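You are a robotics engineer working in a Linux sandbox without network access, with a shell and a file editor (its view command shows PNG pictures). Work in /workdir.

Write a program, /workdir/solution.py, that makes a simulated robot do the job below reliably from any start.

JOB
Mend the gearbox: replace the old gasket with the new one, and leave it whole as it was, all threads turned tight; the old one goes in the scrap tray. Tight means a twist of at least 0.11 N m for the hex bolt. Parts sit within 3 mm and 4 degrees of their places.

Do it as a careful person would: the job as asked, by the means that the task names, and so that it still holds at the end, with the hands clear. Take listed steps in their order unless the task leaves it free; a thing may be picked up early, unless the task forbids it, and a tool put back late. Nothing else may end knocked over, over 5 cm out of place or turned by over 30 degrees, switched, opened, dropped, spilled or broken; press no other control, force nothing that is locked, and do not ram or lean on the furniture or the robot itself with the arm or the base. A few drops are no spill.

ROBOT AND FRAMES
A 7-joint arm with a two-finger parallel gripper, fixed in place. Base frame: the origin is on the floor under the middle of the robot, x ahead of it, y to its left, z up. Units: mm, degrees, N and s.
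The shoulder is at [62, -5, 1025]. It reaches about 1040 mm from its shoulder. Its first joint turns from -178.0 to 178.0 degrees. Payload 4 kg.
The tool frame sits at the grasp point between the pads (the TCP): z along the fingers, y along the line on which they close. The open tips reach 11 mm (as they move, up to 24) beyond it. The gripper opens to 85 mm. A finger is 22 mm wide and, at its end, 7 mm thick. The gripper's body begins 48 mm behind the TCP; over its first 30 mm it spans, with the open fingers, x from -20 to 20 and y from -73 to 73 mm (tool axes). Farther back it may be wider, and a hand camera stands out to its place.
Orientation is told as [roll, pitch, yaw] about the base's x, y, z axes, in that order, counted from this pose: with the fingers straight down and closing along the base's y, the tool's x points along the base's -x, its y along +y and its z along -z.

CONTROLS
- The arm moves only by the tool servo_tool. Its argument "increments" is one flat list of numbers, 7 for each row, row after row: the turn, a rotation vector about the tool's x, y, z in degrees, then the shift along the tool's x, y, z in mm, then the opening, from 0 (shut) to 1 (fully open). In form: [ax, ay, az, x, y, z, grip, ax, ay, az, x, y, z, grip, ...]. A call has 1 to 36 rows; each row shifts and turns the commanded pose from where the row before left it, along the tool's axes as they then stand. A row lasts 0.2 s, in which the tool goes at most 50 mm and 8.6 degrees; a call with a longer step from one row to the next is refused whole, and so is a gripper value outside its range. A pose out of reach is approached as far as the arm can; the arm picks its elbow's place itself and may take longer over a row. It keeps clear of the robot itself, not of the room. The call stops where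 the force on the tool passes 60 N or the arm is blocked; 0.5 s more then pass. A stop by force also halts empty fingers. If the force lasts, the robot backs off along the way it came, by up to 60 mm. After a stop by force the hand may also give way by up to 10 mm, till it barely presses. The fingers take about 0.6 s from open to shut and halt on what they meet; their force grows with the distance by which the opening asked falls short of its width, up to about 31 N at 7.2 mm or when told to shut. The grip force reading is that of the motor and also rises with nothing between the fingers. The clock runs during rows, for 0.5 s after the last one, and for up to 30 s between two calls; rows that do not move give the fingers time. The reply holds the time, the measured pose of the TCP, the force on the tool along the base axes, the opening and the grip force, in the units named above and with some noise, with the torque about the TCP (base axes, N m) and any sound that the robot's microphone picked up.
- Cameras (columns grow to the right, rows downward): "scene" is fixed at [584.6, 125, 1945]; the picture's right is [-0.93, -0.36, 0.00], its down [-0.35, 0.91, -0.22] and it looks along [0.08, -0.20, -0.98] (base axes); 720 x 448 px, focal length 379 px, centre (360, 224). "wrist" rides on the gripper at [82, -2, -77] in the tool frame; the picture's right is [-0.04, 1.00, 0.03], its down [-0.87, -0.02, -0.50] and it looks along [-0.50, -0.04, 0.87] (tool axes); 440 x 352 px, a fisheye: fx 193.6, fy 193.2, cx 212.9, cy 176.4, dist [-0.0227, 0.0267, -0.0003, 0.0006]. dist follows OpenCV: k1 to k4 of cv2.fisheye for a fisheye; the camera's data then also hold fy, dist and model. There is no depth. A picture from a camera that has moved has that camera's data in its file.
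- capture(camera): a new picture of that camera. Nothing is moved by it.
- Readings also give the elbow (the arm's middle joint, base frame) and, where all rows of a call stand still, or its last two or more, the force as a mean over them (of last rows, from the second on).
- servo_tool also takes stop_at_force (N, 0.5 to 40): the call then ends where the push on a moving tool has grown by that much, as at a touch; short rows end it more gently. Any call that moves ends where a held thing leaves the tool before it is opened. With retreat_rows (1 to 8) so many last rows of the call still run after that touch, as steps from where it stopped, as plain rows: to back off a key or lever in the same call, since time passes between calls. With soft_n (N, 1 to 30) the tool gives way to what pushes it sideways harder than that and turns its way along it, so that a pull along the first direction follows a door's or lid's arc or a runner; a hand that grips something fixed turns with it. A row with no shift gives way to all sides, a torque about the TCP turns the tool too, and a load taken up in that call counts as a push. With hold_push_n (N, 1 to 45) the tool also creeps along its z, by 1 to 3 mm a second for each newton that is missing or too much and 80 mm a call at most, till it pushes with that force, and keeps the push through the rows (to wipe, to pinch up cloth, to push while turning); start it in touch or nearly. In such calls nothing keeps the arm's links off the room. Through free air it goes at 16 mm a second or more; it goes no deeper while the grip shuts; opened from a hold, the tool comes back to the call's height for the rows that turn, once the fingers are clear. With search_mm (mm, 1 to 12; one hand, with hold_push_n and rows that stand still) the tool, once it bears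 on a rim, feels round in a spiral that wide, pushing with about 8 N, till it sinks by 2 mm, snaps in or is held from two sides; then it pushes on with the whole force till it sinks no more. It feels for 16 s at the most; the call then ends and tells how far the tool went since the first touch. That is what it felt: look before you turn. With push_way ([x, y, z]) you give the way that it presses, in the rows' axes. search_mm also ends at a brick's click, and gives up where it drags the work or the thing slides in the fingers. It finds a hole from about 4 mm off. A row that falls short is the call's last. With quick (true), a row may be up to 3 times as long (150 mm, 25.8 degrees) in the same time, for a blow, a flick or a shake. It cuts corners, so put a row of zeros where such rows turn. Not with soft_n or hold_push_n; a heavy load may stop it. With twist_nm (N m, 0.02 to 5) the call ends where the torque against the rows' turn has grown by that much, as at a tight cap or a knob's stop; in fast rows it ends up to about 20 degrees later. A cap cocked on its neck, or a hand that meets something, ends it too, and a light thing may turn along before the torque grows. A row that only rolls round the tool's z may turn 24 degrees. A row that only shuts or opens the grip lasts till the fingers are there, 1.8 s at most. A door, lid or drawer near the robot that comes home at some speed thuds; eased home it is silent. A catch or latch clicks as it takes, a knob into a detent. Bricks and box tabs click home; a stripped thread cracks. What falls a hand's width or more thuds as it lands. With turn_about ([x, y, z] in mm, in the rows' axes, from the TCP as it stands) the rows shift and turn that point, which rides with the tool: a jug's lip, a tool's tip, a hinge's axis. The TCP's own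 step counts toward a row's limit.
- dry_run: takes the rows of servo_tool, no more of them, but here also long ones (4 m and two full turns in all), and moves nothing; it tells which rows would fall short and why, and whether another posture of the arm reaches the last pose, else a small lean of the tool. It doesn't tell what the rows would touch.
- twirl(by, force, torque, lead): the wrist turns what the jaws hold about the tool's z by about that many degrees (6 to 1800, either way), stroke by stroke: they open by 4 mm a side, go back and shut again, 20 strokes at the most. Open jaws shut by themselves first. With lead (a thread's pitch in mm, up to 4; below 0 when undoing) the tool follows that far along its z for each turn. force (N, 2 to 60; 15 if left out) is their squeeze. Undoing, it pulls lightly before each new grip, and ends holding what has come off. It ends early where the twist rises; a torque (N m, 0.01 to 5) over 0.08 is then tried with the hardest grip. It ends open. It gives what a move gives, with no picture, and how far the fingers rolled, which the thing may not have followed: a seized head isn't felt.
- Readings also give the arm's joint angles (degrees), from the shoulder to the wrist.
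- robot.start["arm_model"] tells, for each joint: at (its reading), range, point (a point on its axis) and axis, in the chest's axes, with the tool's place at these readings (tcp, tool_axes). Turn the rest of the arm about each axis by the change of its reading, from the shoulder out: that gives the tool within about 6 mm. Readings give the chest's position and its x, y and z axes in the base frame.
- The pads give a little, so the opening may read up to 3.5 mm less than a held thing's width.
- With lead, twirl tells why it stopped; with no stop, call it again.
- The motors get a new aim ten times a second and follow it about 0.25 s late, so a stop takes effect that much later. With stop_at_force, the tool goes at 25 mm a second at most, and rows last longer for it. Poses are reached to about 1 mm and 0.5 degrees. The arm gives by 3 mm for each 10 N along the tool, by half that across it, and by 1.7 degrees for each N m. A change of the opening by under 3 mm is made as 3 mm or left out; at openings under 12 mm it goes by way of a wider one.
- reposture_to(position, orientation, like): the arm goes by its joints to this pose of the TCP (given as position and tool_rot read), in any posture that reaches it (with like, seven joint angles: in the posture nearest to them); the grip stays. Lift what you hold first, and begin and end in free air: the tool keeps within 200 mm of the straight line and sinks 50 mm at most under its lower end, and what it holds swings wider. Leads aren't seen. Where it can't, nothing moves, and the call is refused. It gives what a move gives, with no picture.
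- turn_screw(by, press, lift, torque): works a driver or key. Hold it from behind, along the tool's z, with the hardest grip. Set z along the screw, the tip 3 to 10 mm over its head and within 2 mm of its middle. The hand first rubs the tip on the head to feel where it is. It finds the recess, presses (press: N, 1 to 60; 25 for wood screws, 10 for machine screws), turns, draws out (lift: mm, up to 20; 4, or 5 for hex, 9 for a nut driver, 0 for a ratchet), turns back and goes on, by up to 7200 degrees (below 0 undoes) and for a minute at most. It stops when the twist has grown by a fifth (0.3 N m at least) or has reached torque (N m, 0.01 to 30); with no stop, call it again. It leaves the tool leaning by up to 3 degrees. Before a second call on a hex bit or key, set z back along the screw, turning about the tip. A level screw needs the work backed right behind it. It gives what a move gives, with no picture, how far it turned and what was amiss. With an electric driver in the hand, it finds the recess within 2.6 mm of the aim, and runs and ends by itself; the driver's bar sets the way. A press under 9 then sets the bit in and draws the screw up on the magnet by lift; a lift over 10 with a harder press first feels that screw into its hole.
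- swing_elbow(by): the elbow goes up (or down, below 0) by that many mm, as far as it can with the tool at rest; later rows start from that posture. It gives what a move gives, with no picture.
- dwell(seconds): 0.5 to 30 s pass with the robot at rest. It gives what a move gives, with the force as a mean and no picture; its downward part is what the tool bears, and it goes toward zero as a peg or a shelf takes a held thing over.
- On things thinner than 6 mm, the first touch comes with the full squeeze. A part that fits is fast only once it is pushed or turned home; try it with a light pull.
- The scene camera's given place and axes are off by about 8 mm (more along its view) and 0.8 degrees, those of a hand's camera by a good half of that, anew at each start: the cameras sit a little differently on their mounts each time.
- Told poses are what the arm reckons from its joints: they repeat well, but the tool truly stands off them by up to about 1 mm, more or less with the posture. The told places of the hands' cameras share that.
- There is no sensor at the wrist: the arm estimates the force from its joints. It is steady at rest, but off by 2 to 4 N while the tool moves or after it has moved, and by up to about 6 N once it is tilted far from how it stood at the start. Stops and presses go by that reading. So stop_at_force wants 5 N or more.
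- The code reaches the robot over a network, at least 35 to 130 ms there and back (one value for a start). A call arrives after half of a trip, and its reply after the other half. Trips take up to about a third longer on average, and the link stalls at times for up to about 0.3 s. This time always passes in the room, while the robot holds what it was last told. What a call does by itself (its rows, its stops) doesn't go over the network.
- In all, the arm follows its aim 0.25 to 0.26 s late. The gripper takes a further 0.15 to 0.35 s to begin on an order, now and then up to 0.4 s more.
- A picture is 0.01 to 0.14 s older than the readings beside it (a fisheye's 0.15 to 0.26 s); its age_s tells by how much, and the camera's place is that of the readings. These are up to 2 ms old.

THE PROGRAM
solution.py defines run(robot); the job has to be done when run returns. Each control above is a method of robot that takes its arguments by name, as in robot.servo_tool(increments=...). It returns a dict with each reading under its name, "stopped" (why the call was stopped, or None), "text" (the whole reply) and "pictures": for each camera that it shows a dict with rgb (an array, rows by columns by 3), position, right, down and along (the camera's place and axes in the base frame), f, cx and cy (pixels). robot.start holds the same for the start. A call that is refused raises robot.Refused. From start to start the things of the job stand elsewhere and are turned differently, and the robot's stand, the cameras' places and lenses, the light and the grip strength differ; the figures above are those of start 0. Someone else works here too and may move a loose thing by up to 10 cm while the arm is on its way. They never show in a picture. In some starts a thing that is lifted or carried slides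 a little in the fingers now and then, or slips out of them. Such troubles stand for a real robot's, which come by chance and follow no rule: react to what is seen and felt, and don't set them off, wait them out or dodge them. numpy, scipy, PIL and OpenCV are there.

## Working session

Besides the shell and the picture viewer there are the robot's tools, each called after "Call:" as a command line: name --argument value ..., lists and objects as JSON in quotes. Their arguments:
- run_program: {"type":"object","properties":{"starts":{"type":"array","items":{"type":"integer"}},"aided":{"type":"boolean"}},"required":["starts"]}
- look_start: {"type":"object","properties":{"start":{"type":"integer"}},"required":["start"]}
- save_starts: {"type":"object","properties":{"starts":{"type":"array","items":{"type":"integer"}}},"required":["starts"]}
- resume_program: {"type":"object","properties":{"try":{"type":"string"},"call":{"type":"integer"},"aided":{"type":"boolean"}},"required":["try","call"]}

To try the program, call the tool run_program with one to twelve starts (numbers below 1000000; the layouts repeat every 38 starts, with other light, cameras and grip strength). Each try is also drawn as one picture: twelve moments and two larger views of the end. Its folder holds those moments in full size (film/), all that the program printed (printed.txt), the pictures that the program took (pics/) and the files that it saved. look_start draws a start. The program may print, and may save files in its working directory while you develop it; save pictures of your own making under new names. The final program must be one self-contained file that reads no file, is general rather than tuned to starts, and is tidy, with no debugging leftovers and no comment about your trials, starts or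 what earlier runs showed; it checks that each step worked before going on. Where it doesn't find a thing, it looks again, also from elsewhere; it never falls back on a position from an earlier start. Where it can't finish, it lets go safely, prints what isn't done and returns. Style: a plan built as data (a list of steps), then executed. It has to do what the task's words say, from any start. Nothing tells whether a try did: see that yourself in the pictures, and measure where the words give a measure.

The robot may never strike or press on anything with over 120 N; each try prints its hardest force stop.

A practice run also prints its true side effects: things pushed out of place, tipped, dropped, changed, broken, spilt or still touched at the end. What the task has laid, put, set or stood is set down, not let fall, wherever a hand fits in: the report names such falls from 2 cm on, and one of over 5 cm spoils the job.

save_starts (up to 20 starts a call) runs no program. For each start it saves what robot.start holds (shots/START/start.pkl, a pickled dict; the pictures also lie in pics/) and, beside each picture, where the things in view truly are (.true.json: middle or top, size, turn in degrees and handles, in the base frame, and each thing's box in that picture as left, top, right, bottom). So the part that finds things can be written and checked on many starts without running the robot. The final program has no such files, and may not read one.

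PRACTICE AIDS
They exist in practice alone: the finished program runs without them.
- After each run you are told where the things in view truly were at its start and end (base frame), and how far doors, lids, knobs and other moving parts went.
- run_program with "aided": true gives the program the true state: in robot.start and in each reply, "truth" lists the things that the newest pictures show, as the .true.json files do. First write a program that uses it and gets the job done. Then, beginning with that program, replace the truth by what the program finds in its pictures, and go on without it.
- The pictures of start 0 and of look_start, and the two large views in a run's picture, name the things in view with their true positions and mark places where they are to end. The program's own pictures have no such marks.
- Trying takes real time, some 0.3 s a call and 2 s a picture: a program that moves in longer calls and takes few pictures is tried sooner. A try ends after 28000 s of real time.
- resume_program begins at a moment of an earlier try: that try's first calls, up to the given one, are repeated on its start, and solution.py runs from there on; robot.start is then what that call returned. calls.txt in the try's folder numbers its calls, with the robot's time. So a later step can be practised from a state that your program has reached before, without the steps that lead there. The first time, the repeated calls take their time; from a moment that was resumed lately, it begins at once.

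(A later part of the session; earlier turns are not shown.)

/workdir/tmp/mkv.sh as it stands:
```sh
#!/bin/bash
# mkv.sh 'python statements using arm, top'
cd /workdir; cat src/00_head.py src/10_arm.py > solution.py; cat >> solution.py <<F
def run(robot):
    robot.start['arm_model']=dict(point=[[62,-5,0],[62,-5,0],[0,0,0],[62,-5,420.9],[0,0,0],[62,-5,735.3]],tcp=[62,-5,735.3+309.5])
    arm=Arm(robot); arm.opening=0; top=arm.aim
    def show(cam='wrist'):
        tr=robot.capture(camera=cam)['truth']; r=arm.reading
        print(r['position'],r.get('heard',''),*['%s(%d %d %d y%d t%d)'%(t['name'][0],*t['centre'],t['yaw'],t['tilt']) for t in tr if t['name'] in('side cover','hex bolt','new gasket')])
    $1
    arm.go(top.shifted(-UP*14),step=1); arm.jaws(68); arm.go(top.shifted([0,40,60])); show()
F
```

Call:
resume_program --try "051_start53" --call 225 --aided true

```text
start 53: the program ran to its end; ended at 716 s after 19 calls; force stops 0; side effects: none; picture: runs/066_start53/film.png
truly, at the start (base frame, mm): new gasket middle [659.0, 249.0, 816.0], turned 63.0 degrees; side cover middle [639.0, -63.0, 877.0], turned -87.0 degrees; hex bolt middle [676.0, 4.0, 869.0], turned -87.0 degrees; hex bolt middle [590.0, 0.0, 869.0], turned -87.0 degrees; hex bolt middle [676.0, -116.0, 869.0], turned 124.0 degrees; hex bolt middle [600.0, -120.0, 870.0], turned -162.0 degrees; old gasket middle [627.0, -64.0, 855.0], turned -87.0 degrees; scrap top [687.0, -301.0, 804.0], turned -80.0 degrees; bolt block middle [601.0, 102.0, 818.0], turned -108.0 degrees; scrap tray middle [687.0, -301.0, 815.0], turned -80.0 degrees
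truly, at the end (base frame, mm): new gasket middle [626.0, -64.0, 855.0], turned -87.0 degrees; side cover middle [639.0, -63.0, 877.0], turned -87.0 degrees; hex bolt middle [676.0, 4.0, 874.0], turned -42.0 degrees; hex bolt middle [590.0, 0.0, 874.0], turned -83.0 degrees; hex bolt middle [676.0, -116.0, 874.0], turned 137.0 degrees; hex bolt middle [600.0, -120.0, 874.0], turned -171.0 degrees; old gasket middle [676.0, -303.0, 805.0], turned -79.0 degrees; scrap top [687.0, -301.0, 804.0], turned -80.0 degrees; bolt block middle [601.0, 102.0, 818.0], turned -108.0 degrees; gasket rest middle [638.0, 244.0, 807.0], turned -119.0 degrees; scrap tray middle [687.0, -301.0, 815.0], turned -80.0 degrees; throttle lever middle [1011.0, 188.0, 1031.0], turned to 0.0 degrees (shut 0.0, open 30.0); choke lever middle [943.0, 286.0, 992.0], turned to -0.0 degrees (shut 0.0, open 45.0); fuel tap middle [943.0, 286.0, 964.0], turned to 0.1 degrees (shut 0.0, open 60.0)
truly, parts that move: throttle lever turns from 0 (shut) to 30 (open) degrees: 0 at the start, 0 to 0 on the way, 0 at the end; choke lever turns from 0 (shut) to 45 (open) degrees: -0 at the start, -0 to -0 on the way, -0 at the end; fuel tap turns from 0 (shut) to 60 (open) degrees: 0.1 at the start, 0.1 to 0.1 on the way, 0.1 at the end
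7 -2.3 [634.7, -51.7, 914.7]  n(626 -64 855 y-87 t0) s(638 -57 885 y-87 t0) h(675 -111 878 y137 t0) h(600 -114 878 y-161 t0)
8 -2.6 [634.9, -51.9, 913.7]  n(626 -64 855 y-87 t0) s(638 -57 884 y-87 t0) h(675 -111 878 y137 t0) h(600 -114 878 y-161 t0)
9 -2.5 [634.9, -51.6, 912.7]  n(626 -64 855 y-87 t0) s(638 -57 883 y-87 t0) h(675 -111 878 y137 t0) h(600 -114 878 y-161 t0)
10 -0.6 [634.9, -51.7, 912.5]  n(626 -64 855 y-87 t0) s(638 -57 883 y-87 t0) h(675 -111 878 y137 t0) h(600 -114 878 y-161 t0)
11 2.7 [634.8, -51.7, 912.4]  n(626 -64 855 y-87 t0) s(638 -57 883 y-87 t0) h(675 -111 878 y137 t0) h(600 -114 878 y-161 t0)
12 4.5 [634.7, -51.6, 912.3]  n(626 -64 855 y-87 t0) s(638 -57 883 y-87 t0) h(675 -111 878 y137 t0) h(600 -114 878 y-161 t0)
[634.6, -57.4, 912.6]  n(626 -64 855 y-87 t0) s(638 -63 883 y-87 t1) h(676 -116 874 y137 t0) h(600 -120 877 y-162 t6)
[634.9, -17.3, 982.1]  n(626 -64 855 y-87 t0) s(639 -63 877 y-87 t0) h(676 4 874 y-42 t0) h(590 0 874 y-83 t0) h(676 -116 874 y137 t0) h(600 -120 874 y-171 t0)
```

```bash
cd /workdir && tmp/mkv.sh 'w=np.array([0,1.,0]); t=top.shifted(-UP*8.4); arm.go(top.shifted(6*w),t.shifted(6*w),step=1.5); arm.go(t.shifted(3.5*w),step=0.5); show(); arm.go(t.shifted(-1.5*w),t,step=0.5); show()'
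```

```text
(no output)
```

Call:
resume_program --try "051_start53" --call 225 --aided true

```text
start 53: the program ran to its end; ended at 706 s after 9 calls; force stops 0; side effects: none; picture: runs/067_start53/film.png
truly, at the start (base frame, mm): new gasket middle [659.0, 249.0, 816.0], turned 63.0 degrees; side cover middle [639.0, -63.0, 877.0], turned -87.0 degrees; hex bolt middle [676.0, 4.0, 869.0], turned -87.0 degrees; hex bolt middle [590.0, 0.0, 869.0], turned -87.0 degrees; hex bolt middle [676.0, -116.0, 869.0], turned 124.0 degrees; hex bolt middle [600.0, -120.0, 870.0], turned -162.0 degrees; old gasket middle [627.0, -64.0, 855.0], turned -87.0 degrees; scrap top [687.0, -301.0, 804.0], turned -80.0 degrees; bolt block middle [601.0, 102.0, 818.0], turned -108.0 degrees; scrap tray middle [687.0, -301.0, 815.0], turned -80.0 degrees
truly, at the end (base frame, mm): new gasket middle [627.0, -64.0, 855.0], turned -87.0 degrees; side cover middle [639.0, -64.0, 877.0], turned -87.0 degrees; hex bolt middle [676.0, 4.0, 874.0], turned -103.0 degrees; hex bolt middle [590.0, 0.0, 874.0], turned -83.0 degrees; hex bolt middle [676.0, -116.0, 874.0], turned 138.0 degrees; hex bolt middle [600.0, -120.0, 874.0], turned -162.0 degrees; old gasket middle [676.0, -303.0, 805.0], turned -79.0 degrees; scrap top [687.0, -301.0, 804.0], turned -80.0 degrees; bolt block middle [601.0, 102.0, 818.0], turned -108.0 degrees; gasket rest middle [638.0, 244.0, 807.0], turned -119.0 degrees; scrap tray middle [687.0, -301.0, 815.0], turned -80.0 degrees; throttle lever middle [1011.0, 188.0, 1031.0], turned to 0.0 degrees (shut 0.0, open 30.0); choke lever middle [943.0, 286.0, 992.0], turned to -0.0 degrees (shut 0.0, open 45.0); fuel tap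 middle [943.0, 286.0, 964.0], turned to 0.1 degrees (shut 0.0, open 60.0)
truly, parts that move: throttle lever turns from 0 (shut) to 30 (open) degrees: 0 at the start, 0 to 0 on the way, 0 at the end; choke lever turns from 0 (shut) to 45 (open) degrees: -0 at the start, -0 to -0 on the way, -0 at the end; fuel tap turns from 0 (shut) to 60 (open) degrees: 0.1 at the start, 0.1 to 0.1 on the way, 0.1 at the end
[635.0, -54.2, 913.2]  n(626 -64 855 y-87 t0) s(638 -60 884 y-87 t0) h(675 -113 877 y137 t6) h(600 -117 878 y-161 t5)
[634.6, -58.3, 911.9]  n(627 -64 855 y-87 t0) s(638 -64 882 y-87 t0) h(676 -116 874 y138 t0) h(600 -120 874 y-162 t0)
[634.4, -16.7, 981.5]  n(627 -64 855 y-87 t0) s(639 -64 877 y-87 t0) h(676 4 874 y-103 t0) h(590 0 874 y-83 t0) h(676 -116 874 y138 t0) h(600 -120 874 y-162 t0)
```

```bash
cd /workdir && tmp/mkv.sh 'w=np.array([0,-1.,0]); t=top.shifted(-UP*8.4); arm.go(top.shifted(6*w),t.shifted(6*w),step=1.5); arm.go(t.shifted(3.5*w),step=0.5); show(); arm.go(t.shifted(-1.5*w),t,step=0.5); show()'
```

```text
(no output)
```

Call:
resume_program --try "051_start53" --call 225 --aided true

```text
start 53: the program ran to its end; ended at 707 s after 9 calls; force stops 0; side effects: none; picture: runs/068_start53/film.png
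truly, at the start (base frame, mm): new gasket middle [659.0, 249.0, 816.0], turned 63.0 degrees; side cover middle [639.0, -63.0, 877.0], turned -87.0 degrees; hex bolt middle [676.0, 4.0, 869.0], turned -87.0 degrees; hex bolt middle [590.0, 0.0, 869.0], turned -87.0 degrees; hex bolt middle [676.0, -116.0, 869.0], turned 124.0 degrees; hex bolt middle [600.0, -120.0, 870.0], turned -162.0 degrees; old gasket middle [627.0, -64.0, 855.0], turned -87.0 degrees; scrap top [687.0, -301.0, 804.0], turned -80.0 degrees; bolt block middle [601.0, 102.0, 818.0], turned -108.0 degrees; scrap tray middle [687.0, -301.0, 815.0], turned -80.0 degrees
truly, at the end (base frame, mm): new gasket middle [626.0, -64.0, 855.0], turned -87.0 degrees; side cover middle [639.0, -63.0, 877.0], turned -87.0 degrees; hex bolt middle [676.0, 4.0, 874.0], turned -103.0 degrees; hex bolt middle [590.0, 0.0, 874.0], turned -81.0 degrees; hex bolt middle [676.0, -116.0, 874.0], turned 138.0 degrees; hex bolt middle [600.0, -120.0, 874.0], turned 178.0 degrees; old gasket middle [676.0, -303.0, 805.0], turned -79.0 degrees; scrap top [687.0, -301.0, 804.0], turned -80.0 degrees; bolt block middle [601.0, 102.0, 818.0], turned -108.0 degrees; gasket rest middle [638.0, 244.0, 807.0], turned -119.0 degrees; scrap tray middle [687.0, -301.0, 815.0], turned -80.0 degrees; throttle lever middle [1011.0, 188.0, 1031.0], turned to 0.0 degrees (shut 0.0, open 30.0); choke lever middle [943.0, 286.0, 992.0], turned to -0.0 degrees (shut 0.0, open 45.0); fuel tap middle [943.0, 286.0, 964.0], turned to 0.1 degrees (shut 0.0, open 60.0)
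truly, parts that move: throttle lever turns from 0 (shut) to 30 (open) degrees: 0 at the start, 0 to 0 on the way, 0 at the end; choke lever turns from 0 (shut) to 45 (open) degrees: -0 at the start, -0 to -0 on the way, -0 at the end; fuel tap turns from 0 (shut) to 60 (open) degrees: 0.1 at the start, 0.1 to 0.1 on the way, 0.1 at the end
[634.3, -60.9, 913.2]  n(626 -64 855 y-87 t0) s(638 -67 884 y-87 t0) h(675 -119 877 y137 t6) h(599 -123 877 y-161 t6)
[635.6, -57.6, 913.1]  n(626 -64 855 y-87 t0) s(639 -64 884 y-87 t1) h(675 -118 877 y136 t1) h(599 -121 877 y-175 t1)
[635.2, -17.0, 981.4]  n(626 -64 855 y-87 t0) s(639 -63 877 y-87 t0) h(676 4 874 y-103 t0) h(590 0 874 y-81 t0) h(676 -116 874 y138 t0) h(600 -120 874 y178 t0)
```

```bash
cd /workdir && wc -l src/*.py && cat src/00_head.py src/10_arm.py
```

```text
  115 src/00_head.py
  181 src/10_arm.py
  263 src/20_view.py
   78 src/30_shapes.py
  133 src/40_parts.py
  564 src/50_job.py
 1334 total
"""Replace the gasket of a gearbox: bolts undone, cover off, gaskets swapped, cover on, bolts tight.

Units are mm, degrees, N and s. The hand camera does the seeing; its mount is calibrated on the new gasket.
"""
from dataclasses import dataclass
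from itertools import product
from typing import Callable

import cv2
import numpy as np
from scipy import ndimage
from scipy.optimize import least_squares
from scipy.spatial.transform import Rotation

UP = np.array([0.0, 0.0, 1.0])


class Unfinished(Exception):
    """A step could not be done."""


# ---------------------------------------------------------------- geometry

def turn(vector):
    """Rotation matrix of a rotation vector."""
    return Rotation.from_rotvec(np.array(vector, float), degrees=True).as_matrix()


def turn_vector(matrix):
    return Rotation.from_matrix(matrix).as_rotvec(degrees=True)


def unit(vector):
    vector = np.asarray(vector, float)
    return vector / (np.linalg.norm(vector, axis=-1, keepdims=True) + 1e-12)


def heading(angle):
    """Level unit vector(s) at the given angle(s) from x."""
    angle = np.radians(angle)
    return np.stack([np.cos(angle), np.sin(angle), 0 * angle], -1)


def bearing(vector):
    return np.degrees(np.arctan2(vector[1], vector[0]))


def wrap(angle, period=360.0):
    return (angle + period / 2) % period - period / 2


def apart(a, b):
    """Level distance between points."""
    return np.linalg.norm(np.asarray(a)[..., :2] - np.asarray(b)[..., :2], axis=-1)


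def at_height(point, z):
    return np.array([point[0], point[1], z], float)


def swing(a, b):
    """The shortest rotation vector that takes direction a to direction b."""
    axis = np.cross(a, b)
    return unit(axis) * np.degrees(np.arctan2(np.linalg.norm(axis), np.dot(a, b)))


@dataclass(frozen=True)
class Pose:
    p: np.ndarray
    R: np.ndarray

    @staticmethod
    def level(point, yaw=0.0):
        return Pose(np.array(point, float), turn(UP * yaw))

    def __matmul__(self, other):
        return Pose(self.of(other.p), self.R @ other.R)

    def of(self, points):
        return np.asarray(points, float) @ self.R.T + self.p

    def inverse(self):
        return Pose(-self.R.T @ self.p, self.R.T)

    def shifted(self, shift):
        return Pose(self.p + shift, self.R)

    def turned(self, vector, pivot=None):
        pivot = self.p if pivot is None else pivot
        rotation = turn(vector)
        return Pose(pivot + rotation @ (self.p - pivot), rotation @ self.R)

    def nudged(self, step):
        """Shifted by step[:3] and turned by step[3:6], both in its own axes."""
        return self @ Pose(np.asarray(step[:3], float), turn(step[3:6]))

    def freed(self, axes, values):
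        """Nudged along only some of those six axes."""
        step = np.zeros(6)
        step[list(axes)] = values
        return self.nudged(step)

    def gap(self, other):
        """The distance to another pose, a degree counting as a millimetre."""
        return np.hypot(np.linalg.norm(other.p - self.p), np.linalg.norm(turn_vector(self.R.T @ other.R)))

    @property
    def yaw(self):
        return bearing(self.R[:, 0])

    @property
    def tilt(self):
        return np.linalg.norm(swing(UP, self.R[:, 2]))


# ---------------------------------------------------------------- the arm

FINGERS_DOWN = np.diag([-1.0, 1.0, -1.0])
FULL_OPENING = 85.0
MAX_ROWS = 36
STROKE = 300.0


def tip_reach(opening):
    """How far the finger tips stand beyond the TCP: they swing on links as the jaws shut."""
    return 24.0 - 13.0 * (max(opening - 10.0, 0.0) / 75.0) ** 2


def hand_down(point, yaw):
    return Pose(np.array(point, float), turn(UP * yaw) @ FINGERS_DOWN)


class Arm:
    """Absolute moves on top of servo_tool, which only takes steps from the pose last commanded."""

    def __init__(self, robot):
        self.robot = robot
        self.reading = robot.start
        self.aim = self.pose
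        self.settled_readings = 1
        self.opening = FULL_OPENING
        model = robot.start["arm_model"]
        joints = np.array(model["point"])
        self.shoulder = np.array(robot.start["chest position"]) + at_height(joints[0], joints[1][2])
        self.span = np.linalg.norm(joints[3] - joints[1]) + np.linalg.norm(joints[5] - joints[3])
        self.hand_length = np.linalg.norm(model["tcp"] - joints[5])

    @property
    def pose(self):
        rotation = Rotation.from_euler("xyz", self.reading["tool_rot"], degrees=True).as_matrix()
        return Pose(np.array(self.reading["position"], float), rotation @ FINGERS_DOWN)

    @property
    def width(self):
        return self.reading["width"]

    @property
    def emptied(self):
        return self.width < 2 or "left the tool" in (self.reading["stopped"] or "")

    def easy_yaw(self, point):
        """The hand's yaw over a point that leaves the last joint in the middle of its range."""
        return 180.0 + bearing(np.asarray(point) - self.shoulder)

    def slack(self, pose):
        """How much reach the arm has to spare at a pose."""
        return self.span - np.linalg.norm(pose.of([0, 0, -self.hand_length]) - self.shoulder)

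    def reaches(self, pose):
        """Whether the hand can come straight down to the pose, with wrist and camera above the fingers."""
        twist = self.lean_and_yaw(pose)[1] - self.easy_yaw(pose.p)
        return self.slack(pose.shifted(UP * 35)) > 8 and abs(twist) < 165 and pose.R[2, 2] < 0 and pose.R[2, 0] > -0.6

    def leaned(self, pose, pivot, spare=15.0):
        """The pose, leaned outward about the pivot just enough to be in reach."""
        axis = np.cross(unit(at_height(pivot - self.shoulder, 0)), UP)
        for angle in np.arange(0.0, 45.0, 0.5):
            leaning = pose.turned(axis * angle, pivot)
            if self.slack(leaning) >= spare:
                break
        return leaning

    def lean_and_yaw(self, pose):
        """The yaw counts on past a half turn where the last joint now does."""
        lean = swing(-UP, pose.R[:, 2])
        yaw = bearing((turn(-lean) @ pose.R @ FINGERS_DOWN)[:, 0])
        near = self.easy_yaw(pose.p) + (self.reading["joint angles"][-1] if pose is self.aim else 0.0)
        return lean, near + wrap(yaw - near)

    def path(self, start, goal, step, turn_step):
        """Poses on the straight way to the goal, turning the way round that the wrist can."""
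        (lean0, yaw0), (lean1, yaw1) = self.lean_and_yaw(start), self.lean_and_yaw(goal)
        angle = np.linalg.norm(lean1 - lean0) + abs(yaw1 - yaw0)
        count = int(max(np.linalg.norm(goal.p - start.p) / step, angle / turn_step)) + 1
        return [hand_down(start.p + t * (goal.p - start.p), yaw0 + t * (yaw1 - yaw0)).turned(lean0 + t * (lean1 - lean0))
                for t in np.arange(1, count + 1) / count]

    def send(self, rows, **options):
        """Run rows of [turn, shift, opening]; returns why they were stopped, or None."""
        for first in range(0, len(rows), MAX_ROWS):
            chunk = rows[first:first + MAX_ROWS]
            way = [self.aim]
            for row in chunk:
                way.append(way[-1].nudged([*row[3:6], *row[:3]]))
            flat = [float(value) for row in chunk for value in (*row[:6], row[6] / FULL_OPENING)]
            self.reading = self.robot.servo_tool(increments=flat, **options)
            self.aim, self.opening = way[-1], chunk[-1][6]
            if self.reading["stopped"] or np.linalg.norm(self.pose.p - self.aim.p) > 12:
                self.resume_from(way)
                return self.reading["stopped"] or "the pose was not reached"
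        return None

    def resume_from(self, way):
        """After a stop, the commanded pose lies on the way, as far along as the tool got."""
        here = self.pose
        fine = [Pose(a.p + t * (b.p - a.p), a.R @ turn(t * turn_vector(a.R.T @ b.R)))
                for a, b in zip(way, way[1:]) for t in np.linspace(0, 1, 13)]
        gaps = [here.gap(pose) for pose in fine]
        self.aim, self.settled_readings = (fine[int(np.argmin(gaps))], 3) if min(gaps) < 3 else (here, 1)

    def go(self, *goals, opening=None, step=30.0, turn_step=8.0, rest=0, **options):
        """Move through the goals, step mm a row, then stand still for some rows."""
        opening = self.opening if opening is None else opening
        rows, aim = [], self.aim
        for goal in goals:
            for pose in self.path(aim, goal, step, turn_step):
                change = aim.inverse() @ pose
                shift, spin = np.round(change.p, 1), np.round(turn_vector(change.R), 1)
                rows.append([*spin, *shift, opening])
                aim = aim.nudged([*shift, *spin])
        return self.send(rows + [[0] * 6 + [opening]] * rest, **options)

    def hover(self, *goals, **options):
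        """Move through free air and come to rest; the reading there corrects the reckoned aim."""
        stopped = self.go(*goals, rest=3, **options)
        if not stopped:
            self.settled_readings += 1
            miss = self.aim.inverse() @ self.pose
            miss = np.r_[miss.p, turn_vector(miss.R)]
            gain = 1.0 if np.linalg.norm(miss) > 3 else max(1 / self.settled_readings, 0.1)
            self.aim = self.aim.nudged(gain * miss)
        return stopped

    def jaws(self, opening, rest=0):
        self.send([[0] * 6 + [opening]] * (1 + rest))
        return self.width

    def lower(self, goal, force, leeway, beyond, step=1.5):
        """Go down slowly, up to beyond mm past the goal, till a touch. Returns the height left above the goal."""
        for _ in range(4):
            before = self.pose.p[2]
            touched = self.go(goal.shifted(-UP * beyond), step=step, stop_at_force=force)
            left = self.pose.p[2] - goal.p[2]
            if not touched or left < leeway or before - self.pose.p[2] < 1.5:
                break
        return left

    def feel_in(self, push):
        """Feel round for the pins with the held part."""
        down = self.aim.R.T @ -UP
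        self.send([[0] * 6 + [self.opening]] * 10, hold_push_n=push, search_mm=3, push_way=down.tolist())
        self.take_over(self.reading)

    def spin(self, way, opening):
        """One stroke: shut, roll by STROKE while following the thread (way 1 is clockwise), open and roll back."""
        turning = [[0, 0, way * STROKE / 15, 0, 0, way * sink, 0] for sink in (0.1, 0.1, 0.0) * 5]
        back = [[0, 0, -way * STROKE / 15, 0, 0, 0, opening]] * 15
        stopped = self.send([[0] * 7] + turning)
        empty = "the fingers found no head" if self.width < 4 else None
        return stopped or self.send([[0] * 6 + [opening]] + back) or empty

    def tug(self, opening):
        """Draw a bolt off the end of its thread, so little that it does not catch again. Returns the pull that it bore."""
        start = self.aim
        raised = start.shifted(UP * 2.5)
        self.jaws(0)
        self.go(raised, raised, raised.turned(UP * 60), rest=6)
        pulling = self.reading["contact_force"][2]
        self.jaws(opening, rest=6)
        pull = self.reading["contact_force"][2] - pulling
        self.go(start)
        return pull

    def twirl(self, **arguments):
        self.take_over(self.robot.twirl(**arguments))
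        return self.reading["stopped"] or ""

    def take_over(self, reading):
        self.reading = reading
        self.aim, self.settled_readings = self.pose, 1

    def reposture(self, pose, joints):
        angles = Rotation.from_matrix(pose.R @ FINGERS_DOWN).as_euler("xyz", degrees=True)
        self.take_over(self.robot.reposture_to(position=pose.p.tolist(), orientation=angles.tolist(), like=joints))
```

```bash
cd /workdir && sed -n 1,420p src/50_job.py
```

```text
# ---------------------------------------------------------------- seeing, picking and placing

SIGHT = unit([-0.31, -0.035, 0.95])  # in the tool's axes: the middle of what the hand camera sees past the fingers
REST_HEIGHT, TRAY_FLOOR, TRAY_RIM = 17.5, 4.0, 30.0
HEAD_OPENING = 25.0


class HeldFast(Unfinished):
    """A gripped part did not come away."""


class Worker:
    def __init__(self, robot):
        self.arm = Arm(robot)
        self.camera_place = self.arm.pose.inverse().of(robot.start["pictures"]["wrist"]["position"])
        self.mount, self.white = np.zeros(6), np.ones(3)
        self.bench = -np.inf
        self.held = self.grip = self.in_hand = self.refuge = None

    def picture(self):
        picture = self.arm.robot.capture(camera="wrist")["pictures"]["wrist"]
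        view = View(picture, self.arm.pose, self.mount, self.white)
        view.hide_gripper(self.arm.width)
        return view

    def aloft(self, pose):
        """The pose, raised so that the hand and its load clear everything on the bench."""
        raised = pose.shifted(UP * max(self.bench + (165 if self.held else 145) - pose.p[2], 0))
        return self.arm.leaned(raised, raised.p, spare=8)

    def travel(self, goal, opening=None):
        arm = self.arm
        near = apart(arm.aim.p, goal.p) < 15 and arm.aim.shifted(goal.p - arm.aim.p).gap(goal) < 15
        way = [] if near else [self.aloft(arm.aim), self.aloft(goal)]
        stopped = arm.hover(*way, goal, opening=0 if self.held else opening)
        if self.held:
            self.check_hold()
        if stopped:
            raise Unfinished(stopped)

    def feel_top(self, top, force=6):
        """Touch a level face with the shut fingers; returns how much higher it is than the point given."""
        arm = self.arm
        goal = hand_down(top + UP * tip_reach(0), arm.easy_yaw(top))
        self.travel(goal.shifted(UP * 14), 0)
        rise = arm.lower(goal, force, leeway=-6, beyond=8)
        arm.go(goal.shifted(UP * 14))
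        return rise

    def look(self, target, yaw=0.0, pitch=0.0, distance=200.0):
        """A picture of a point; a pitch below 0 looks more steeply down on it."""
        hand = hand_down(target, self.arm.easy_yaw(target) + yaw)
        hand = hand.turned(hand.R[:, 1] * pitch)
        hand = self.arm.leaned(hand.freed((0, 1, 2), -self.camera_place - SIGHT * distance), target)
        self.travel(self.aloft(hand), FULL_OPENING)
        return self.picture()

    def overview(self, sides):
        views = []
        for side in sides:
            hand = hand_down(self.arm.shoulder + [500, side, 65], 180).turned([0, -25, 0])
            self.arm.go(self.aloft(self.arm.aim))
            self.arm.hover(hand, opening=0 if self.held else FULL_OPENING)
            views.append(self.picture())
        return views

    def ever_wider(self, point):
        """Pictures with the area that they cover: round a point, then of the whole bench."""
        yield [self.look(point, yaw, -10, 260) for yaw in (-50, 50)], point, 230
        for side in sorted((-280, 0, 280), key=lambda y: abs(y - point[1])):
            yield self.overview((side - 60, side + 60)), self.arm.shoulder + [640, side, 0], 320

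    def find(self, part):
        heights = self.bench + np.array([GASKET_THICKNESS, REST_HEIGHT, 35, HOUSING_HEIGHT * part.size])
        for views, middle, half in self.ever_wider(at_height(part.pose.p, self.bench + 20)):
            if part.sighted(views, part.guesses(views, middle, half, heights), ANY_WAY, 0.3):
                views = [self.look(part.pose.p, yaw) for yaw in (70, -70)]
                if part.sighted(views, [part.pose], ANY_WAY, needed=0.55):
                    return
        raise Unfinished(f"{part.name} is nowhere to be seen")

    def hand_for(self, part, grip, target):
        """The hand's pose in the part's frame, leaning as little as reach at both ends allows; None if there is none."""
        arm = self.arm
        upright = hand_down(grip.point + UP * (tip_reach(grip.width) - grip.depth), grip.yaw)
        outward = part.pose.R.T @ np.cross(unit(at_height(part.pose.of(grip.point) - arm.shoulder, 0)), UP)
        for angle in np.arange(0.0, 36.0):
            axes = [upright.R[:, 1], -upright.R[:, 1]] + [outward] * int(angle < part.side_lean)
            for axis in axes:
                hand = upright.turned(axis * angle, grip.point).shifted(UP * 0.1 * angle)
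                if all(arm.reaches(end @ hand) for end in (part.pose, target)):
                    return hand
        return None

    def pick(self, part, target):
        """Take the part and lift it clear, in a grip that can also set it at the target."""
        if part.lost:
            self.find(part)
        for grip in part.grips(self.bench):
            hand = self.approach(part, grip, target)
            if hand is not None and self.grasp(part, grip, hand):
                return
        raise Unfinished(f"{part.name} could not be gripped")

    def approach(self, part, grip, target):
        """Bring the open fingers over the part, following it if it has been moved; returns what hand_for does."""
        for _ in range(3):
            hand, expected = self.hand_for(part, grip, target), part.pose
            if hand is None:
                return None
            self.travel((expected @ hand).shifted(UP * max(32, self.bench + 48 - expected.of(grip.point)[2])), grip.opening)
            if part.sighted([self.picture()], [expected], LEVEL) and part.pose.gap(expected) < 5:
                return hand
            self.find(part)
        raise Unfinished(f"{part.name} is not seen under the hand")

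    def grasp(self, part, grip, hand):
        arm, goal, above = self.arm, part.pose @ hand, self.arm.aim
        arm.go(goal.shifted(UP * (grip.depth + 10)), step=5, stop_at_force=10)
        gripped = arm.lower(goal, force=6, leeway=1.5, beyond=0) < 2.0 and abs(arm.jaws(0) - grip.width) < grip.play
        if gripped:
            self.held, self.grip, self.in_hand, self.refuge = part, grip, arm.pose.inverse() @ part.pose, part.pose
            stopped = all(arm.go(goal.shifted(UP * 32), step=4, stop_at_force=force) for force in (15, part.pull))
            self.check_hold()
            if not stopped:
                return True
            arm.go(goal, step=2)
            self.release(self.refuge)
            part.pull = 30.0
            raise HeldFast(f"{part.name} does not come away")
        arm.jaws(grip.opening)
        arm.go(above, step=8)
        return False

    def check_hold(self):
        part = self.held
        part.pose = self.arm.pose @ self.in_hand
        if self.arm.emptied:
            self.held, part.lost = None, True
            raise Unfinished(f"{part.name} slipped out of the fingers")

    def measure_hold(self):
        """See how the held part sits in the fingers, between which it may have slid or swung; returns the picture."""
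        self.check_hold()
        part, hand, view = self.held, self.arm.pose, self.picture()
        pads = hand.of([0, 0, 18])
        guesses = [part.pose.turned(hand.R[:, 1] * swung, pads).shifted(hand.R @ [across, 0, along])
                   for swung in (0, -8, 8, -16, 16) for along in (0, 6) for across in (0, -6, 6)]
        if not part.sighted([view], guesses, ANY_WAY, 0.2):
            raise Unfinished(f"{part.name} is not seen in the fingers")
        self.in_hand = self.arm.aim.inverse() @ part.pose
        return view

    def holding_at(self, target):
        """The hand's pose that has the held part at the target, or tilted there as little as reach allows."""
        return self.arm.leaned(target @ self.in_hand.inverse(), target.p, spare=10)

    def carry(self, target, clearance):
        """Bring the held part over the target; returns a picture from there."""
        self.travel(self.aloft(self.holding_at(target)))
        self.measure_hold()
        self.travel(self.holding_at(target).shifted(UP * clearance))
        return self.measure_hold()

    def set_down(self, target, snug=12.0, push=6.0, step=1.5):
        """Lower the held part onto the target and let go; stopped more than snug above it, feel for its pins first."""
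        arm, goal = self.arm, self.holding_at(target)
        arm.go(goal.shifted(UP * (arm.aim.p[2] - goal.p[2] - 3)), step=3)
        left = arm.lower(goal, push, leeway=2, beyond=6, step=step)
        self.check_hold()
        if left > 12:
            arm.go(arm.aim.shifted(UP * 20), step=4)
            raise Unfinished(f"{self.held.name} stopped {left:.0f} mm above its place")
        if left > snug:
            arm.feel_in(push=7)
        self.release(target)

    def release(self, place):
        self.held.pose, self.held = place, None
        self.arm.jaws(self.grip.opening)
        self.arm.hover(self.arm.aim.shifted(UP * 30), step=8)

    def empty_hand(self):
        """After trouble: set what is still held down where it is safe, and open the fingers."""
        if self.held:
            goal = self.holding_at(self.refuge)
            self.arm.hover(self.aloft(self.arm.aim), self.aloft(goal))
            self.arm.lower(goal, force=6, leeway=4, beyond=6)
            self.release(self.refuge)
        elif self.arm.opening == 0:
            self.arm.jaws(HEAD_OPENING)


# ---------------------------------------------------------------- the steps of the job

BOLTS = range(len(BOLT_HOLES))
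TORQUE = 0.16  # N m: well over the 0.11 asked, and under what makes the pads slip round the head
TAB_SHOWS, TRAY_RED = 0.4, 0.25
MOUNT_FIRMNESS = np.array([0.1, 0.1, 0.1, 1, 1, 1])


class Job(Worker):
    def __init__(self, robot):
        super().__init__(robot)
        self.size = 1.03
        self.seat = self.tray = self.tray_size = self.aside = None
        self.new_gasket = self.old_gasket = self.cover = None
        self.home = hand_down(self.arm.shoulder + [390, 0, 75], 180)
        self.overviews = []
        self.peel_pushes = iter((20, 28, 36))

    def raise_arm(self):
        """Take up an elbow-up posture with every joint near the middle of its range."""
        try:
            self.arm.reposture(self.home, [0, 15, 0, 80, 0, 85, 0])
        except self.arm.robot.Refused:
            self.stand_clear()
            raise

    def survey(self):
        """The bench's height and colour, and roughly where the new gasket, the gearbox and the tray are."""
        self.overviews = views = self.overview((-120, 120, 300, -300) if self.overviews else (-120, 120))
        middle = self.arm.shoulder + [660, 0, 0]

        def likeness(z):
            sheets = [view.sample(view.raw, Sheet(at_height(middle, z), 250, 4).points) for view in views[:2]]
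            first, second = (np.tanh((cv2.GaussianBlur(s, (0, 0), 1) - cv2.GaussianBlur(s, (0, 0), 4)) / 3) for s in sheets)
            return np.mean(first * second)

        self.bench = max(middle[2] - np.arange(100.0, 400.0, 3.0), key=likeness)
        middle = at_height(middle, self.bench)
        self.white = np.median(views[0].sample(views[0].raw, Sheet(middle, 220, 4).points), axis=(0, 1))
        for view in views:
            view.correct(self.mount, self.white)
        gasket = self.new_gasket = Gasket("the new gasket", self.size, None, green)
        if not gasket.sighted(views, gasket.guesses(views, middle, 600, [self.bench + REST_HEIGHT]), UPRIGHT):
            raise Unfinished("the new gasket is not seen")
        sheet = Sheet(middle + UP * HOUSING_HEIGHT * self.size, 450, 3)
        self.seat, score = search_outlines(views, self.gearbox_outlines(), sheet, range(0, 180, 3))
        if score < 0.2:
            raise Unfinished("the gearbox is not seen")
        if not self.tray_sighted(views, middle, 600):
            raise Unfinished("the scrap tray is not seen")

    def gearbox_outlines(self):
        return [plate_outline(self.size), seal_outline(self.size), heads_outline(self.size)]

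    def tray_sighted(self, views, middle, half):
        sheet = Sheet(at_height(middle, self.bench + TRAY_RIM), half, 2.5)
        for patch in sheet.patches(sheet.spread(views, red)[0] > TRAY_RED, bridge=25)[:4]:
            pose, (length, width) = rectangle(patch)
            if 140 < width <= length < 300 and len(patch) * sheet.cell ** 2 > 0.7 * length * width:
                self.tray, self.tray_size = pose, np.array([length, width])
                return True
        return False

    def calibrate(self):
        """Fit the camera's mount and the parts' size to pictures of the new gasket from several sides."""
        gasket, views, matches = self.new_gasket, [], []
        for yaw, pitch, distance in ((-100, 0, 205), (0, 30, 230), (0, 0, 240), (100, 0, 205)):
            views.append(self.look(gasket.pose.p, yaw, pitch, distance))
        views += self.overviews
        pose, size, mount = gasket.pose, gasket.size, self.mount
        for view in views:
            if gasket.sighted([view], gasket.guesses([view], pose.p, 130, [pose.p[2]]), UPRIGHT):
                matches.append(gasket.outline.match(view, gasket.pose, 1.5))
        for search in (5, 3, 2, 2):
            fit = least_squares(
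                lambda x: np.r_[misses(matches, pose.freed(UPRIGHT, x[:4]), 1 + x[4] / 100, x[5:]), x[5:] * MOUNT_FIRMNESS],
                np.r_[np.zeros(5), mount], loss="soft_l1", f_scale=0.3).x
            pose, size, mount = pose.freed(UPRIGHT, fit[:4]), size * (1 + fit[4] / 100), fit[5:]
            for view in views:
                view.correct(mount, self.white)
            matches = [gasket_outline(size, green).match(view, pose, search) for view in views]
        shares = [np.sum(np.abs(match.misses(pose)) < 0.7) / len(gasket.outline.normals) for match in matches]
        if min(shares[:4]) < 0.6 or max(shares[4:]) < 0.5:
            self.survey()
            raise Unfinished("the pictures of the new gasket do not agree")
        self.size, self.mount, self.new_gasket = size, mount, Gasket(gasket.name, size, pose, green)

    def measure_gearbox(self):
        """The gasket's seat, from the base plate, the shaft seal and the bolts; the old tab tells which way round it is."""
        size, outlines = self.size, self.gearbox_outlines()
        old = self.old_gasket = Gasket("the old gasket", size, None, rusty, less_red)
        views = [self.look(self.seat.of(UP * COVER_HEIGHT), yaw, pitch, 170)
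                 for yaw, pitch in ((90, 5), (0, 25), (0, -5), (-90, 5))]
        rough, _ = search_outlines(views, outlines, Sheet(self.seat.p, 170, 2), range(0, 180, 2))
        ways = [rough.turned(UP * angle, rough.of(BOSS * size)) for angle in (0, 180)]
        seat, share = fit_body(views, outlines, max(ways, key=lambda way: old.tab_shows(views, way)), UPRIGHT)
        if share < 0.4:
            self.survey()
            raise Unfinished("the gearbox is not seen clearly")
        rise = self.feel_top(seat.of(BOSS * size))
        if abs(rise) > 5:
            raise Unfinished("the cover is not felt where it is seen")
        self.seat = old.pose = seat.shifted(UP * rise)
        self.bench = self.seat.p[2] - HOUSING_HEIGHT * size

    def learn_cover(self):
        """Note its speckles while it is still bolted down, from the side from which it shows in the fingers."""
        self.travel(self.aloft(hand_down(self.seat.p, self.seat.yaw + 180)), FULL_OPENING)
        self.cover = Cover("the cover", self.size, self.seat, self.picture())
        if not self.cover_is_seated(within=2):
            raise Unfinished("the cover is not known again from another side")

    def cover_is_seated(self, within):
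        views = [self.look(self.seat.of(UP * COVER_HEIGHT), yaw, 0, 170) for yaw in (-70, 70)]
        return self.cover.sighted(views, [self.seat], ANY_WAY, needed=SURE) and self.cover.pose.gap(self.seat) < within

    def head_top(self, n):
        return self.seat.of(self.size * (BOLT_HOLES[n] + UP * HEAD_TOP))

    def to_head(self, n, rise, yaw):
        """Bring the open fingers round the head of a bolt that stands this far above tight."""
        top = self.head_top(n) + UP * rise
        goal = hand_down(top + UP * (tip_reach(HEAD_WIDTH) - 6), self.arm.easy_yaw(top) + yaw)
        self.travel(goal.shifted(UP * 18), HEAD_OPENING)
        if self.arm.lower(goal, force=7, leeway=1.5, beyond=0) > 2.5:
            raise Unfinished(f"the fingers do not get round the head of bolt {n + 1}")

    def leave_head(self):
        self.arm.jaws(HEAD_OPENING)
        self.arm.go(self.arm.aim.shifted(UP * 18))

    def spin_bolt(self, n, way, strokes):
        for _ in range(strokes):
            trouble = self.arm.spin(way, HEAD_OPENING)
            if trouble:
                raise Unfinished(f"in turning bolt {n + 1}: {trouble}")

    def undo_bolt(self, n, rise=0.0, strokes=7):
        """Turn a bolt off its thread; it stays in its hole in the cover."""
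        self.to_head(n, rise, -STROKE / 2)
        for count in (strokes, 1, 1):
            self.spin_bolt(n, -1, count)
            free = self.arm.tug(HEAD_OPENING) < 1.5
            if free:
                break
        self.leave_head()
        if not free:
            raise Unfinished(f"bolt {n + 1} does not come off its thread")

    def free_place(self):
        """The nearest place for the cover on the bare bench behind the gearbox."""
        outward = unit(at_height(self.seat.p - self.arm.shoulder, 0))
        middle = at_height(self.seat.p + 150 * outward, self.bench)
        view, sheet = self.look(middle, 0, -20, 300), Sheet(middle, 330, 3)
        rgb = np.log(cv2.GaussianBlur(view.sample(view.rgb, sheet.points), (0, 0), 1) + 6)
        free = (np.ptp(rgb, axis=-1) < 0.28) & (rgb.mean(-1) > np.log(0.4 * self.white.mean()))
        free &= (view.sample(view.valid, sheet.points) > 0.9) & ((sheet.points - self.seat.p) @ outward > -40)
        free &= (np.abs(self.seat.inverse().of(sheet.points)[..., :2]) > self.size * np.array(PLATE_HALVES)).any(-1)
        room = ndimage.distance_transform_edt(np.pad(free, 1))[1:-1, 1:-1] * sheet.cell
        if room.max() < 80:
            raise Unfinished("there is no room for the cover on the bench")
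        places = sheet.points[room >= min(room.max(), 95)]
        place = places[apart(places, self.arm.shoulder).argmin()]
        return Pose.level(place, bearing(place - self.arm.shoulder))

    def find_tray(self):
        """Returns the pictures that show it."""
        for views, middle, half in self.ever_wider(self.tray.p):
            if self.tray_sighted(views, middle, half):
                return views
        raise Unfinished("the scrap tray is not seen")

    def tray_is_below(self, view):
        """Whether what shows of the tray's place, past the held part, is still all tray."""
        edge = 1.08 * self.old_gasket.outline.rims[0]
        view.hide(self.held.pose.of([edge, edge + UP * self.held.height]))
        points = self.tray.of(Sheet(np.zeros(3), 1, 0.02).points * [*(self.tray_size / 2 - 10), 0])
        seen = view.sample(view.valid, points) > 0.9
        return np.mean(view.sample(view.image(red), points)[seen] > TRAY_RED) > 0.85

    def in_tray(self, skew=0.0):
        """The pose of a gasket that lies in the middle of the tray, turned by skew from its length."""
        yaw = self.seat.yaw + wrap(self.tray.yaw - self.seat.yaw, 180) + skew
        edge = Pose.level(np.zeros(3), yaw - self.tray.yaw).of(self.old_gasket.outline.rims[0])
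        middle = self.tray.of(-(edge.min(0) + edge.max(0)) / 2)
        return Pose.level(at_height(middle, self.bench + TRAY_FLOOR + GASKET_THICKNESS), yaw)

    def pick_cover(self, target):
        try:
            self.pick(self.cover, target)
        except HeldFast:
            for n in BOLTS:
                self.undo_bolt(n, THREAD_DEPTH - 1, strokes=1)
            raise

    def take_cover_off(self):
        self.aside = self.aside or self.free_place()
        if self.cover.lost or self.cover.pose.gap(self.aside) > 20:
            self.find_tray()
            self.move_cover_aside()

    def move_cover_aside(self, gasket_clings=False):
        cover, place = self.cover, self.aside
        self.pick_cover(place)
        self.refuge = place
        for known in (gasket_clings, False, False):
            self.travel(self.aloft(self.arm.aim))
            if self.old_gasket.tab_shows([self.measure_hold()], cover.pose) < TAB_SHOWS and not known:
                break
            self.peel_into_tray(next(self.peel_pushes, 40))
        self.carry(place, 22)
        self.set_down(place)
        if not cover.sighted([self.picture()], [place], LEVEL):
            self.find(cover)

    def peel_into_tray(self, push):
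        """Lever a clinging gasket off the held cover by pressing its tab on the tray's floor."""
        arm = self.arm
        for skew, tilt in product((0, -20, 20, -40, 40), (12, 16, 20, 25)):
            flat = self.in_tray(skew)
            tilted = flat.turned(flat.R[:, 0] * tilt, flat.of(self.size * TAB_END))
            if arm.reaches(tilted @ self.in_hand.inverse()):
                break
        if not self.tray_is_below(self.carry(tilted, 42)):
            raise Unfinished("the scrap tray is no longer where it was")
        goal = self.holding_at(tilted)
        arm.go(goal.shifted(UP * 38), goal.shifted(UP * 6), step=4, stop_at_force=10)
```

```bash
cd /workdir && sed -n 420,900p src/50_job.py
```

```text
        arm.go(goal.shifted(UP * 38), goal.shifted(UP * 6), step=4, stop_at_force=10)
        arm.go(goal.shifted(-UP * push), step=1.5, stop_at_force=push)
        arm.hover(goal.shifted(UP * 42), step=2.5)

    def old_gasket_is_scrapped(self):
        gasket, views = self.old_gasket, self.find_tray()
        guesses = gasket.guesses(views, self.tray.p, 170, [self.in_tray().p[2]])
        if not gasket.sighted(views, guesses, ANY_WAY, 0.3, needed=SURE):
            return False
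        edge = self.tray.inverse().of(gasket.pose.of(gasket.outline.rims[0]))
        return (np.abs(edge[:, :2]) < self.tray_size / 2).all()

    def scrap_old_gasket(self):
        gasket = self.old_gasket
        if self.old_gasket_is_scrapped():
            return
        self.find(self.cover)
        if gasket.tab_shows([self.look(self.cover.pose.p)], self.cover.pose) > TAB_SHOWS:
            self.move_cover_aside(gasket_clings=True)
        else:
            place = self.in_tray()
            self.pick(gasket, place)
            if not self.tray_is_below(self.carry(place, 35)):
                self.find_tray()
                place = self.in_tray()
                self.carry(place, 35)
            self.set_down(place)
        if not self.old_gasket_is_scrapped():
            raise Unfinished("the old gasket is not seen in the tray")

    def lay_new_gasket(self):
        gasket = self.new_gasket
        self.pick(gasket, self.seat)
        self.carry(self.seat, 18)
        self.set_down(self.seat, snug=7)
        views = [self.look(self.seat.p, yaw, 0, 180) for yaw in (50, -50)]
        if not gasket.sighted(views, [self.seat], ANY_WAY) or gasket.pose.gap(self.seat) > 4 or gasket.pose.tilt > 1.5:
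            raise Unfinished("the new gasket does not lie flat on its seat")

    def refit_cover(self):
        self.pick_cover(self.seat)
        self.carry(self.seat, 18)
        self.set_down(self.seat, snug=3.5, push=10, step=0.6)
        if not self.cover_is_seated(within=8):
            raise Unfinished("the cover is not seen on its seat")
        if self.feel_top(self.seat.of(BOSS * self.size), force=12) > 1.8:
            raise Unfinished("the cover does not go down on its pins")

    def put_bolt_back(self, n):
        """Find a stray bolt and stand it in its hole, with the hand lying over to the side, away from the cover."""
        arm, mouth = self.arm, self.seat.of(self.size * (BOLT_HOLES[n] + UP * COVER_HEIGHT))
        bolt = StrayBolt(f"bolt {n + 1}", self.size, self.aside)
        inward = arm.easy_yaw(mouth)
        target = bolt.standing(mouth - UP * 14, inward + np.copysign(55, wrap(bearing(mouth - self.seat.p) - inward)))
        self.find(bolt)
        if all(self.hand_for(bolt, grip, target) is None for grip in bolt.grips(self.bench)):
            self.turn_bolt_round(bolt)
        self.pick(bolt, target)
        self.travel(self.holding_at(target).shifted(UP * 22))
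        if arm.lower(self.holding_at(target), force=6, leeway=6, beyond=0) > 6:
            arm.feel_in(push=7)
        self.check_hold()
        if bolt.pose.p[2] > target.p[2] + 8:
            raise Unfinished(f"{bolt.name} does not go into its hole")
        self.release(target)

    def turn_bolt_round(self, bolt):
        """Lay a stray bolt with its head half toward the robot."""
        inward = self.arm.easy_yaw(bolt.pose.p)
        place = Pose.level(self.aside.p, inward + np.copysign(60, wrap(bolt.pose.yaw - inward)))
        self.pick(bolt, bolt.pose)
        self.travel(self.holding_at(place).shifted(UP * 40))
        self.arm.lower(self.holding_at(place), force=6, leeway=20, beyond=10)
        self.release(place)
        self.find(bolt)

    def screw_in_bolt(self, n):
        self.to_head(n, THREAD_DEPTH, STROKE / 2)
        if self.arm.jaws(0) < 4:
            self.leave_head()
            self.put_bolt_back(n)
            self.to_head(n, THREAD_DEPTH, STROKE / 2)
        self.spin_bolt(n, 1, 5)
        self.leave_head()

    def tighten_bolt(self, n):
        self.to_head(n, 1.5, 0)
        tight = any("rose to the torque" in self.arm.twirl(by=720, force=30, torque=TORQUE, lead=PITCH) for _ in range(2))
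        self.leave_head()
        if not tight:
            raise Unfinished(f"bolt {n + 1} does not come tight")
        if abs(self.feel_top(self.head_top(n))) > 2:
            raise Unfinished(f"the head of bolt {n + 1} is not down on the cover")

    def inspect(self):
        if not self.cover_is_seated(within=3):
            raise Unfinished("the cover does not sit as it did")
        if self.new_gasket.tab_shows([self.look(self.seat.p, 90, 0, 180)], self.seat) < TAB_SHOWS:
            raise Unfinished("the new gasket's tab is not seen under the cover")
        if not self.old_gasket_is_scrapped():
            raise Unfinished("the old gasket is not seen in the tray")

    def stand_clear(self):
        self.travel(self.home)


PLAN = [
    ("raise the arm", Job.raise_arm),
    ("find the things on the bench", Job.survey),
    ("calibrate the hand camera", Job.calibrate),
    ("measure the gearbox", Job.measure_gearbox),
    ("note how the cover sits", Job.learn_cover),
    *[(f"undo bolt {n + 1}", Job.undo_bolt, n) for n in BOLTS],
    ("take the cover off", Job.take_cover_off),
    ("put the old gasket in the scrap tray", Job.scrap_old_gasket),
    ("lay the new gasket on the housing", Job.lay_new_gasket),
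    ("put the cover back", Job.refit_cover),
    *[(f"screw bolt {n + 1} in", Job.screw_in_bolt, n) for n in BOLTS],
    *[(f"tighten bolt {n + 1}", Job.tighten_bolt, n) for n in BOLTS],
    ("inspect the work", Job.inspect),
    ("take the hand away", Job.stand_clear),
]
ATTEMPTS = 5


def attempt(job, title, action, *arguments):
    """Whether the step got done, in a few attempts that each begin with an empty hand."""
    for _ in range(ATTEMPTS):
        try:
            job.empty_hand()
            action(job, *arguments)
            return True
        except (Unfinished, job.arm.robot.Refused) as trouble:
            print(f"Trouble with the step '{title}': {trouble}")
    return False


def run(robot):
    job = Job(robot)
    for number, step in enumerate(PLAN):
        if not attempt(job, *step):
            attempt(job, *PLAN[-1])
            print("Not done: " + "; ".join(title for title, *_ in PLAN[number:-1] or [step]))
            return
    print("The gearbox is mended.")
```

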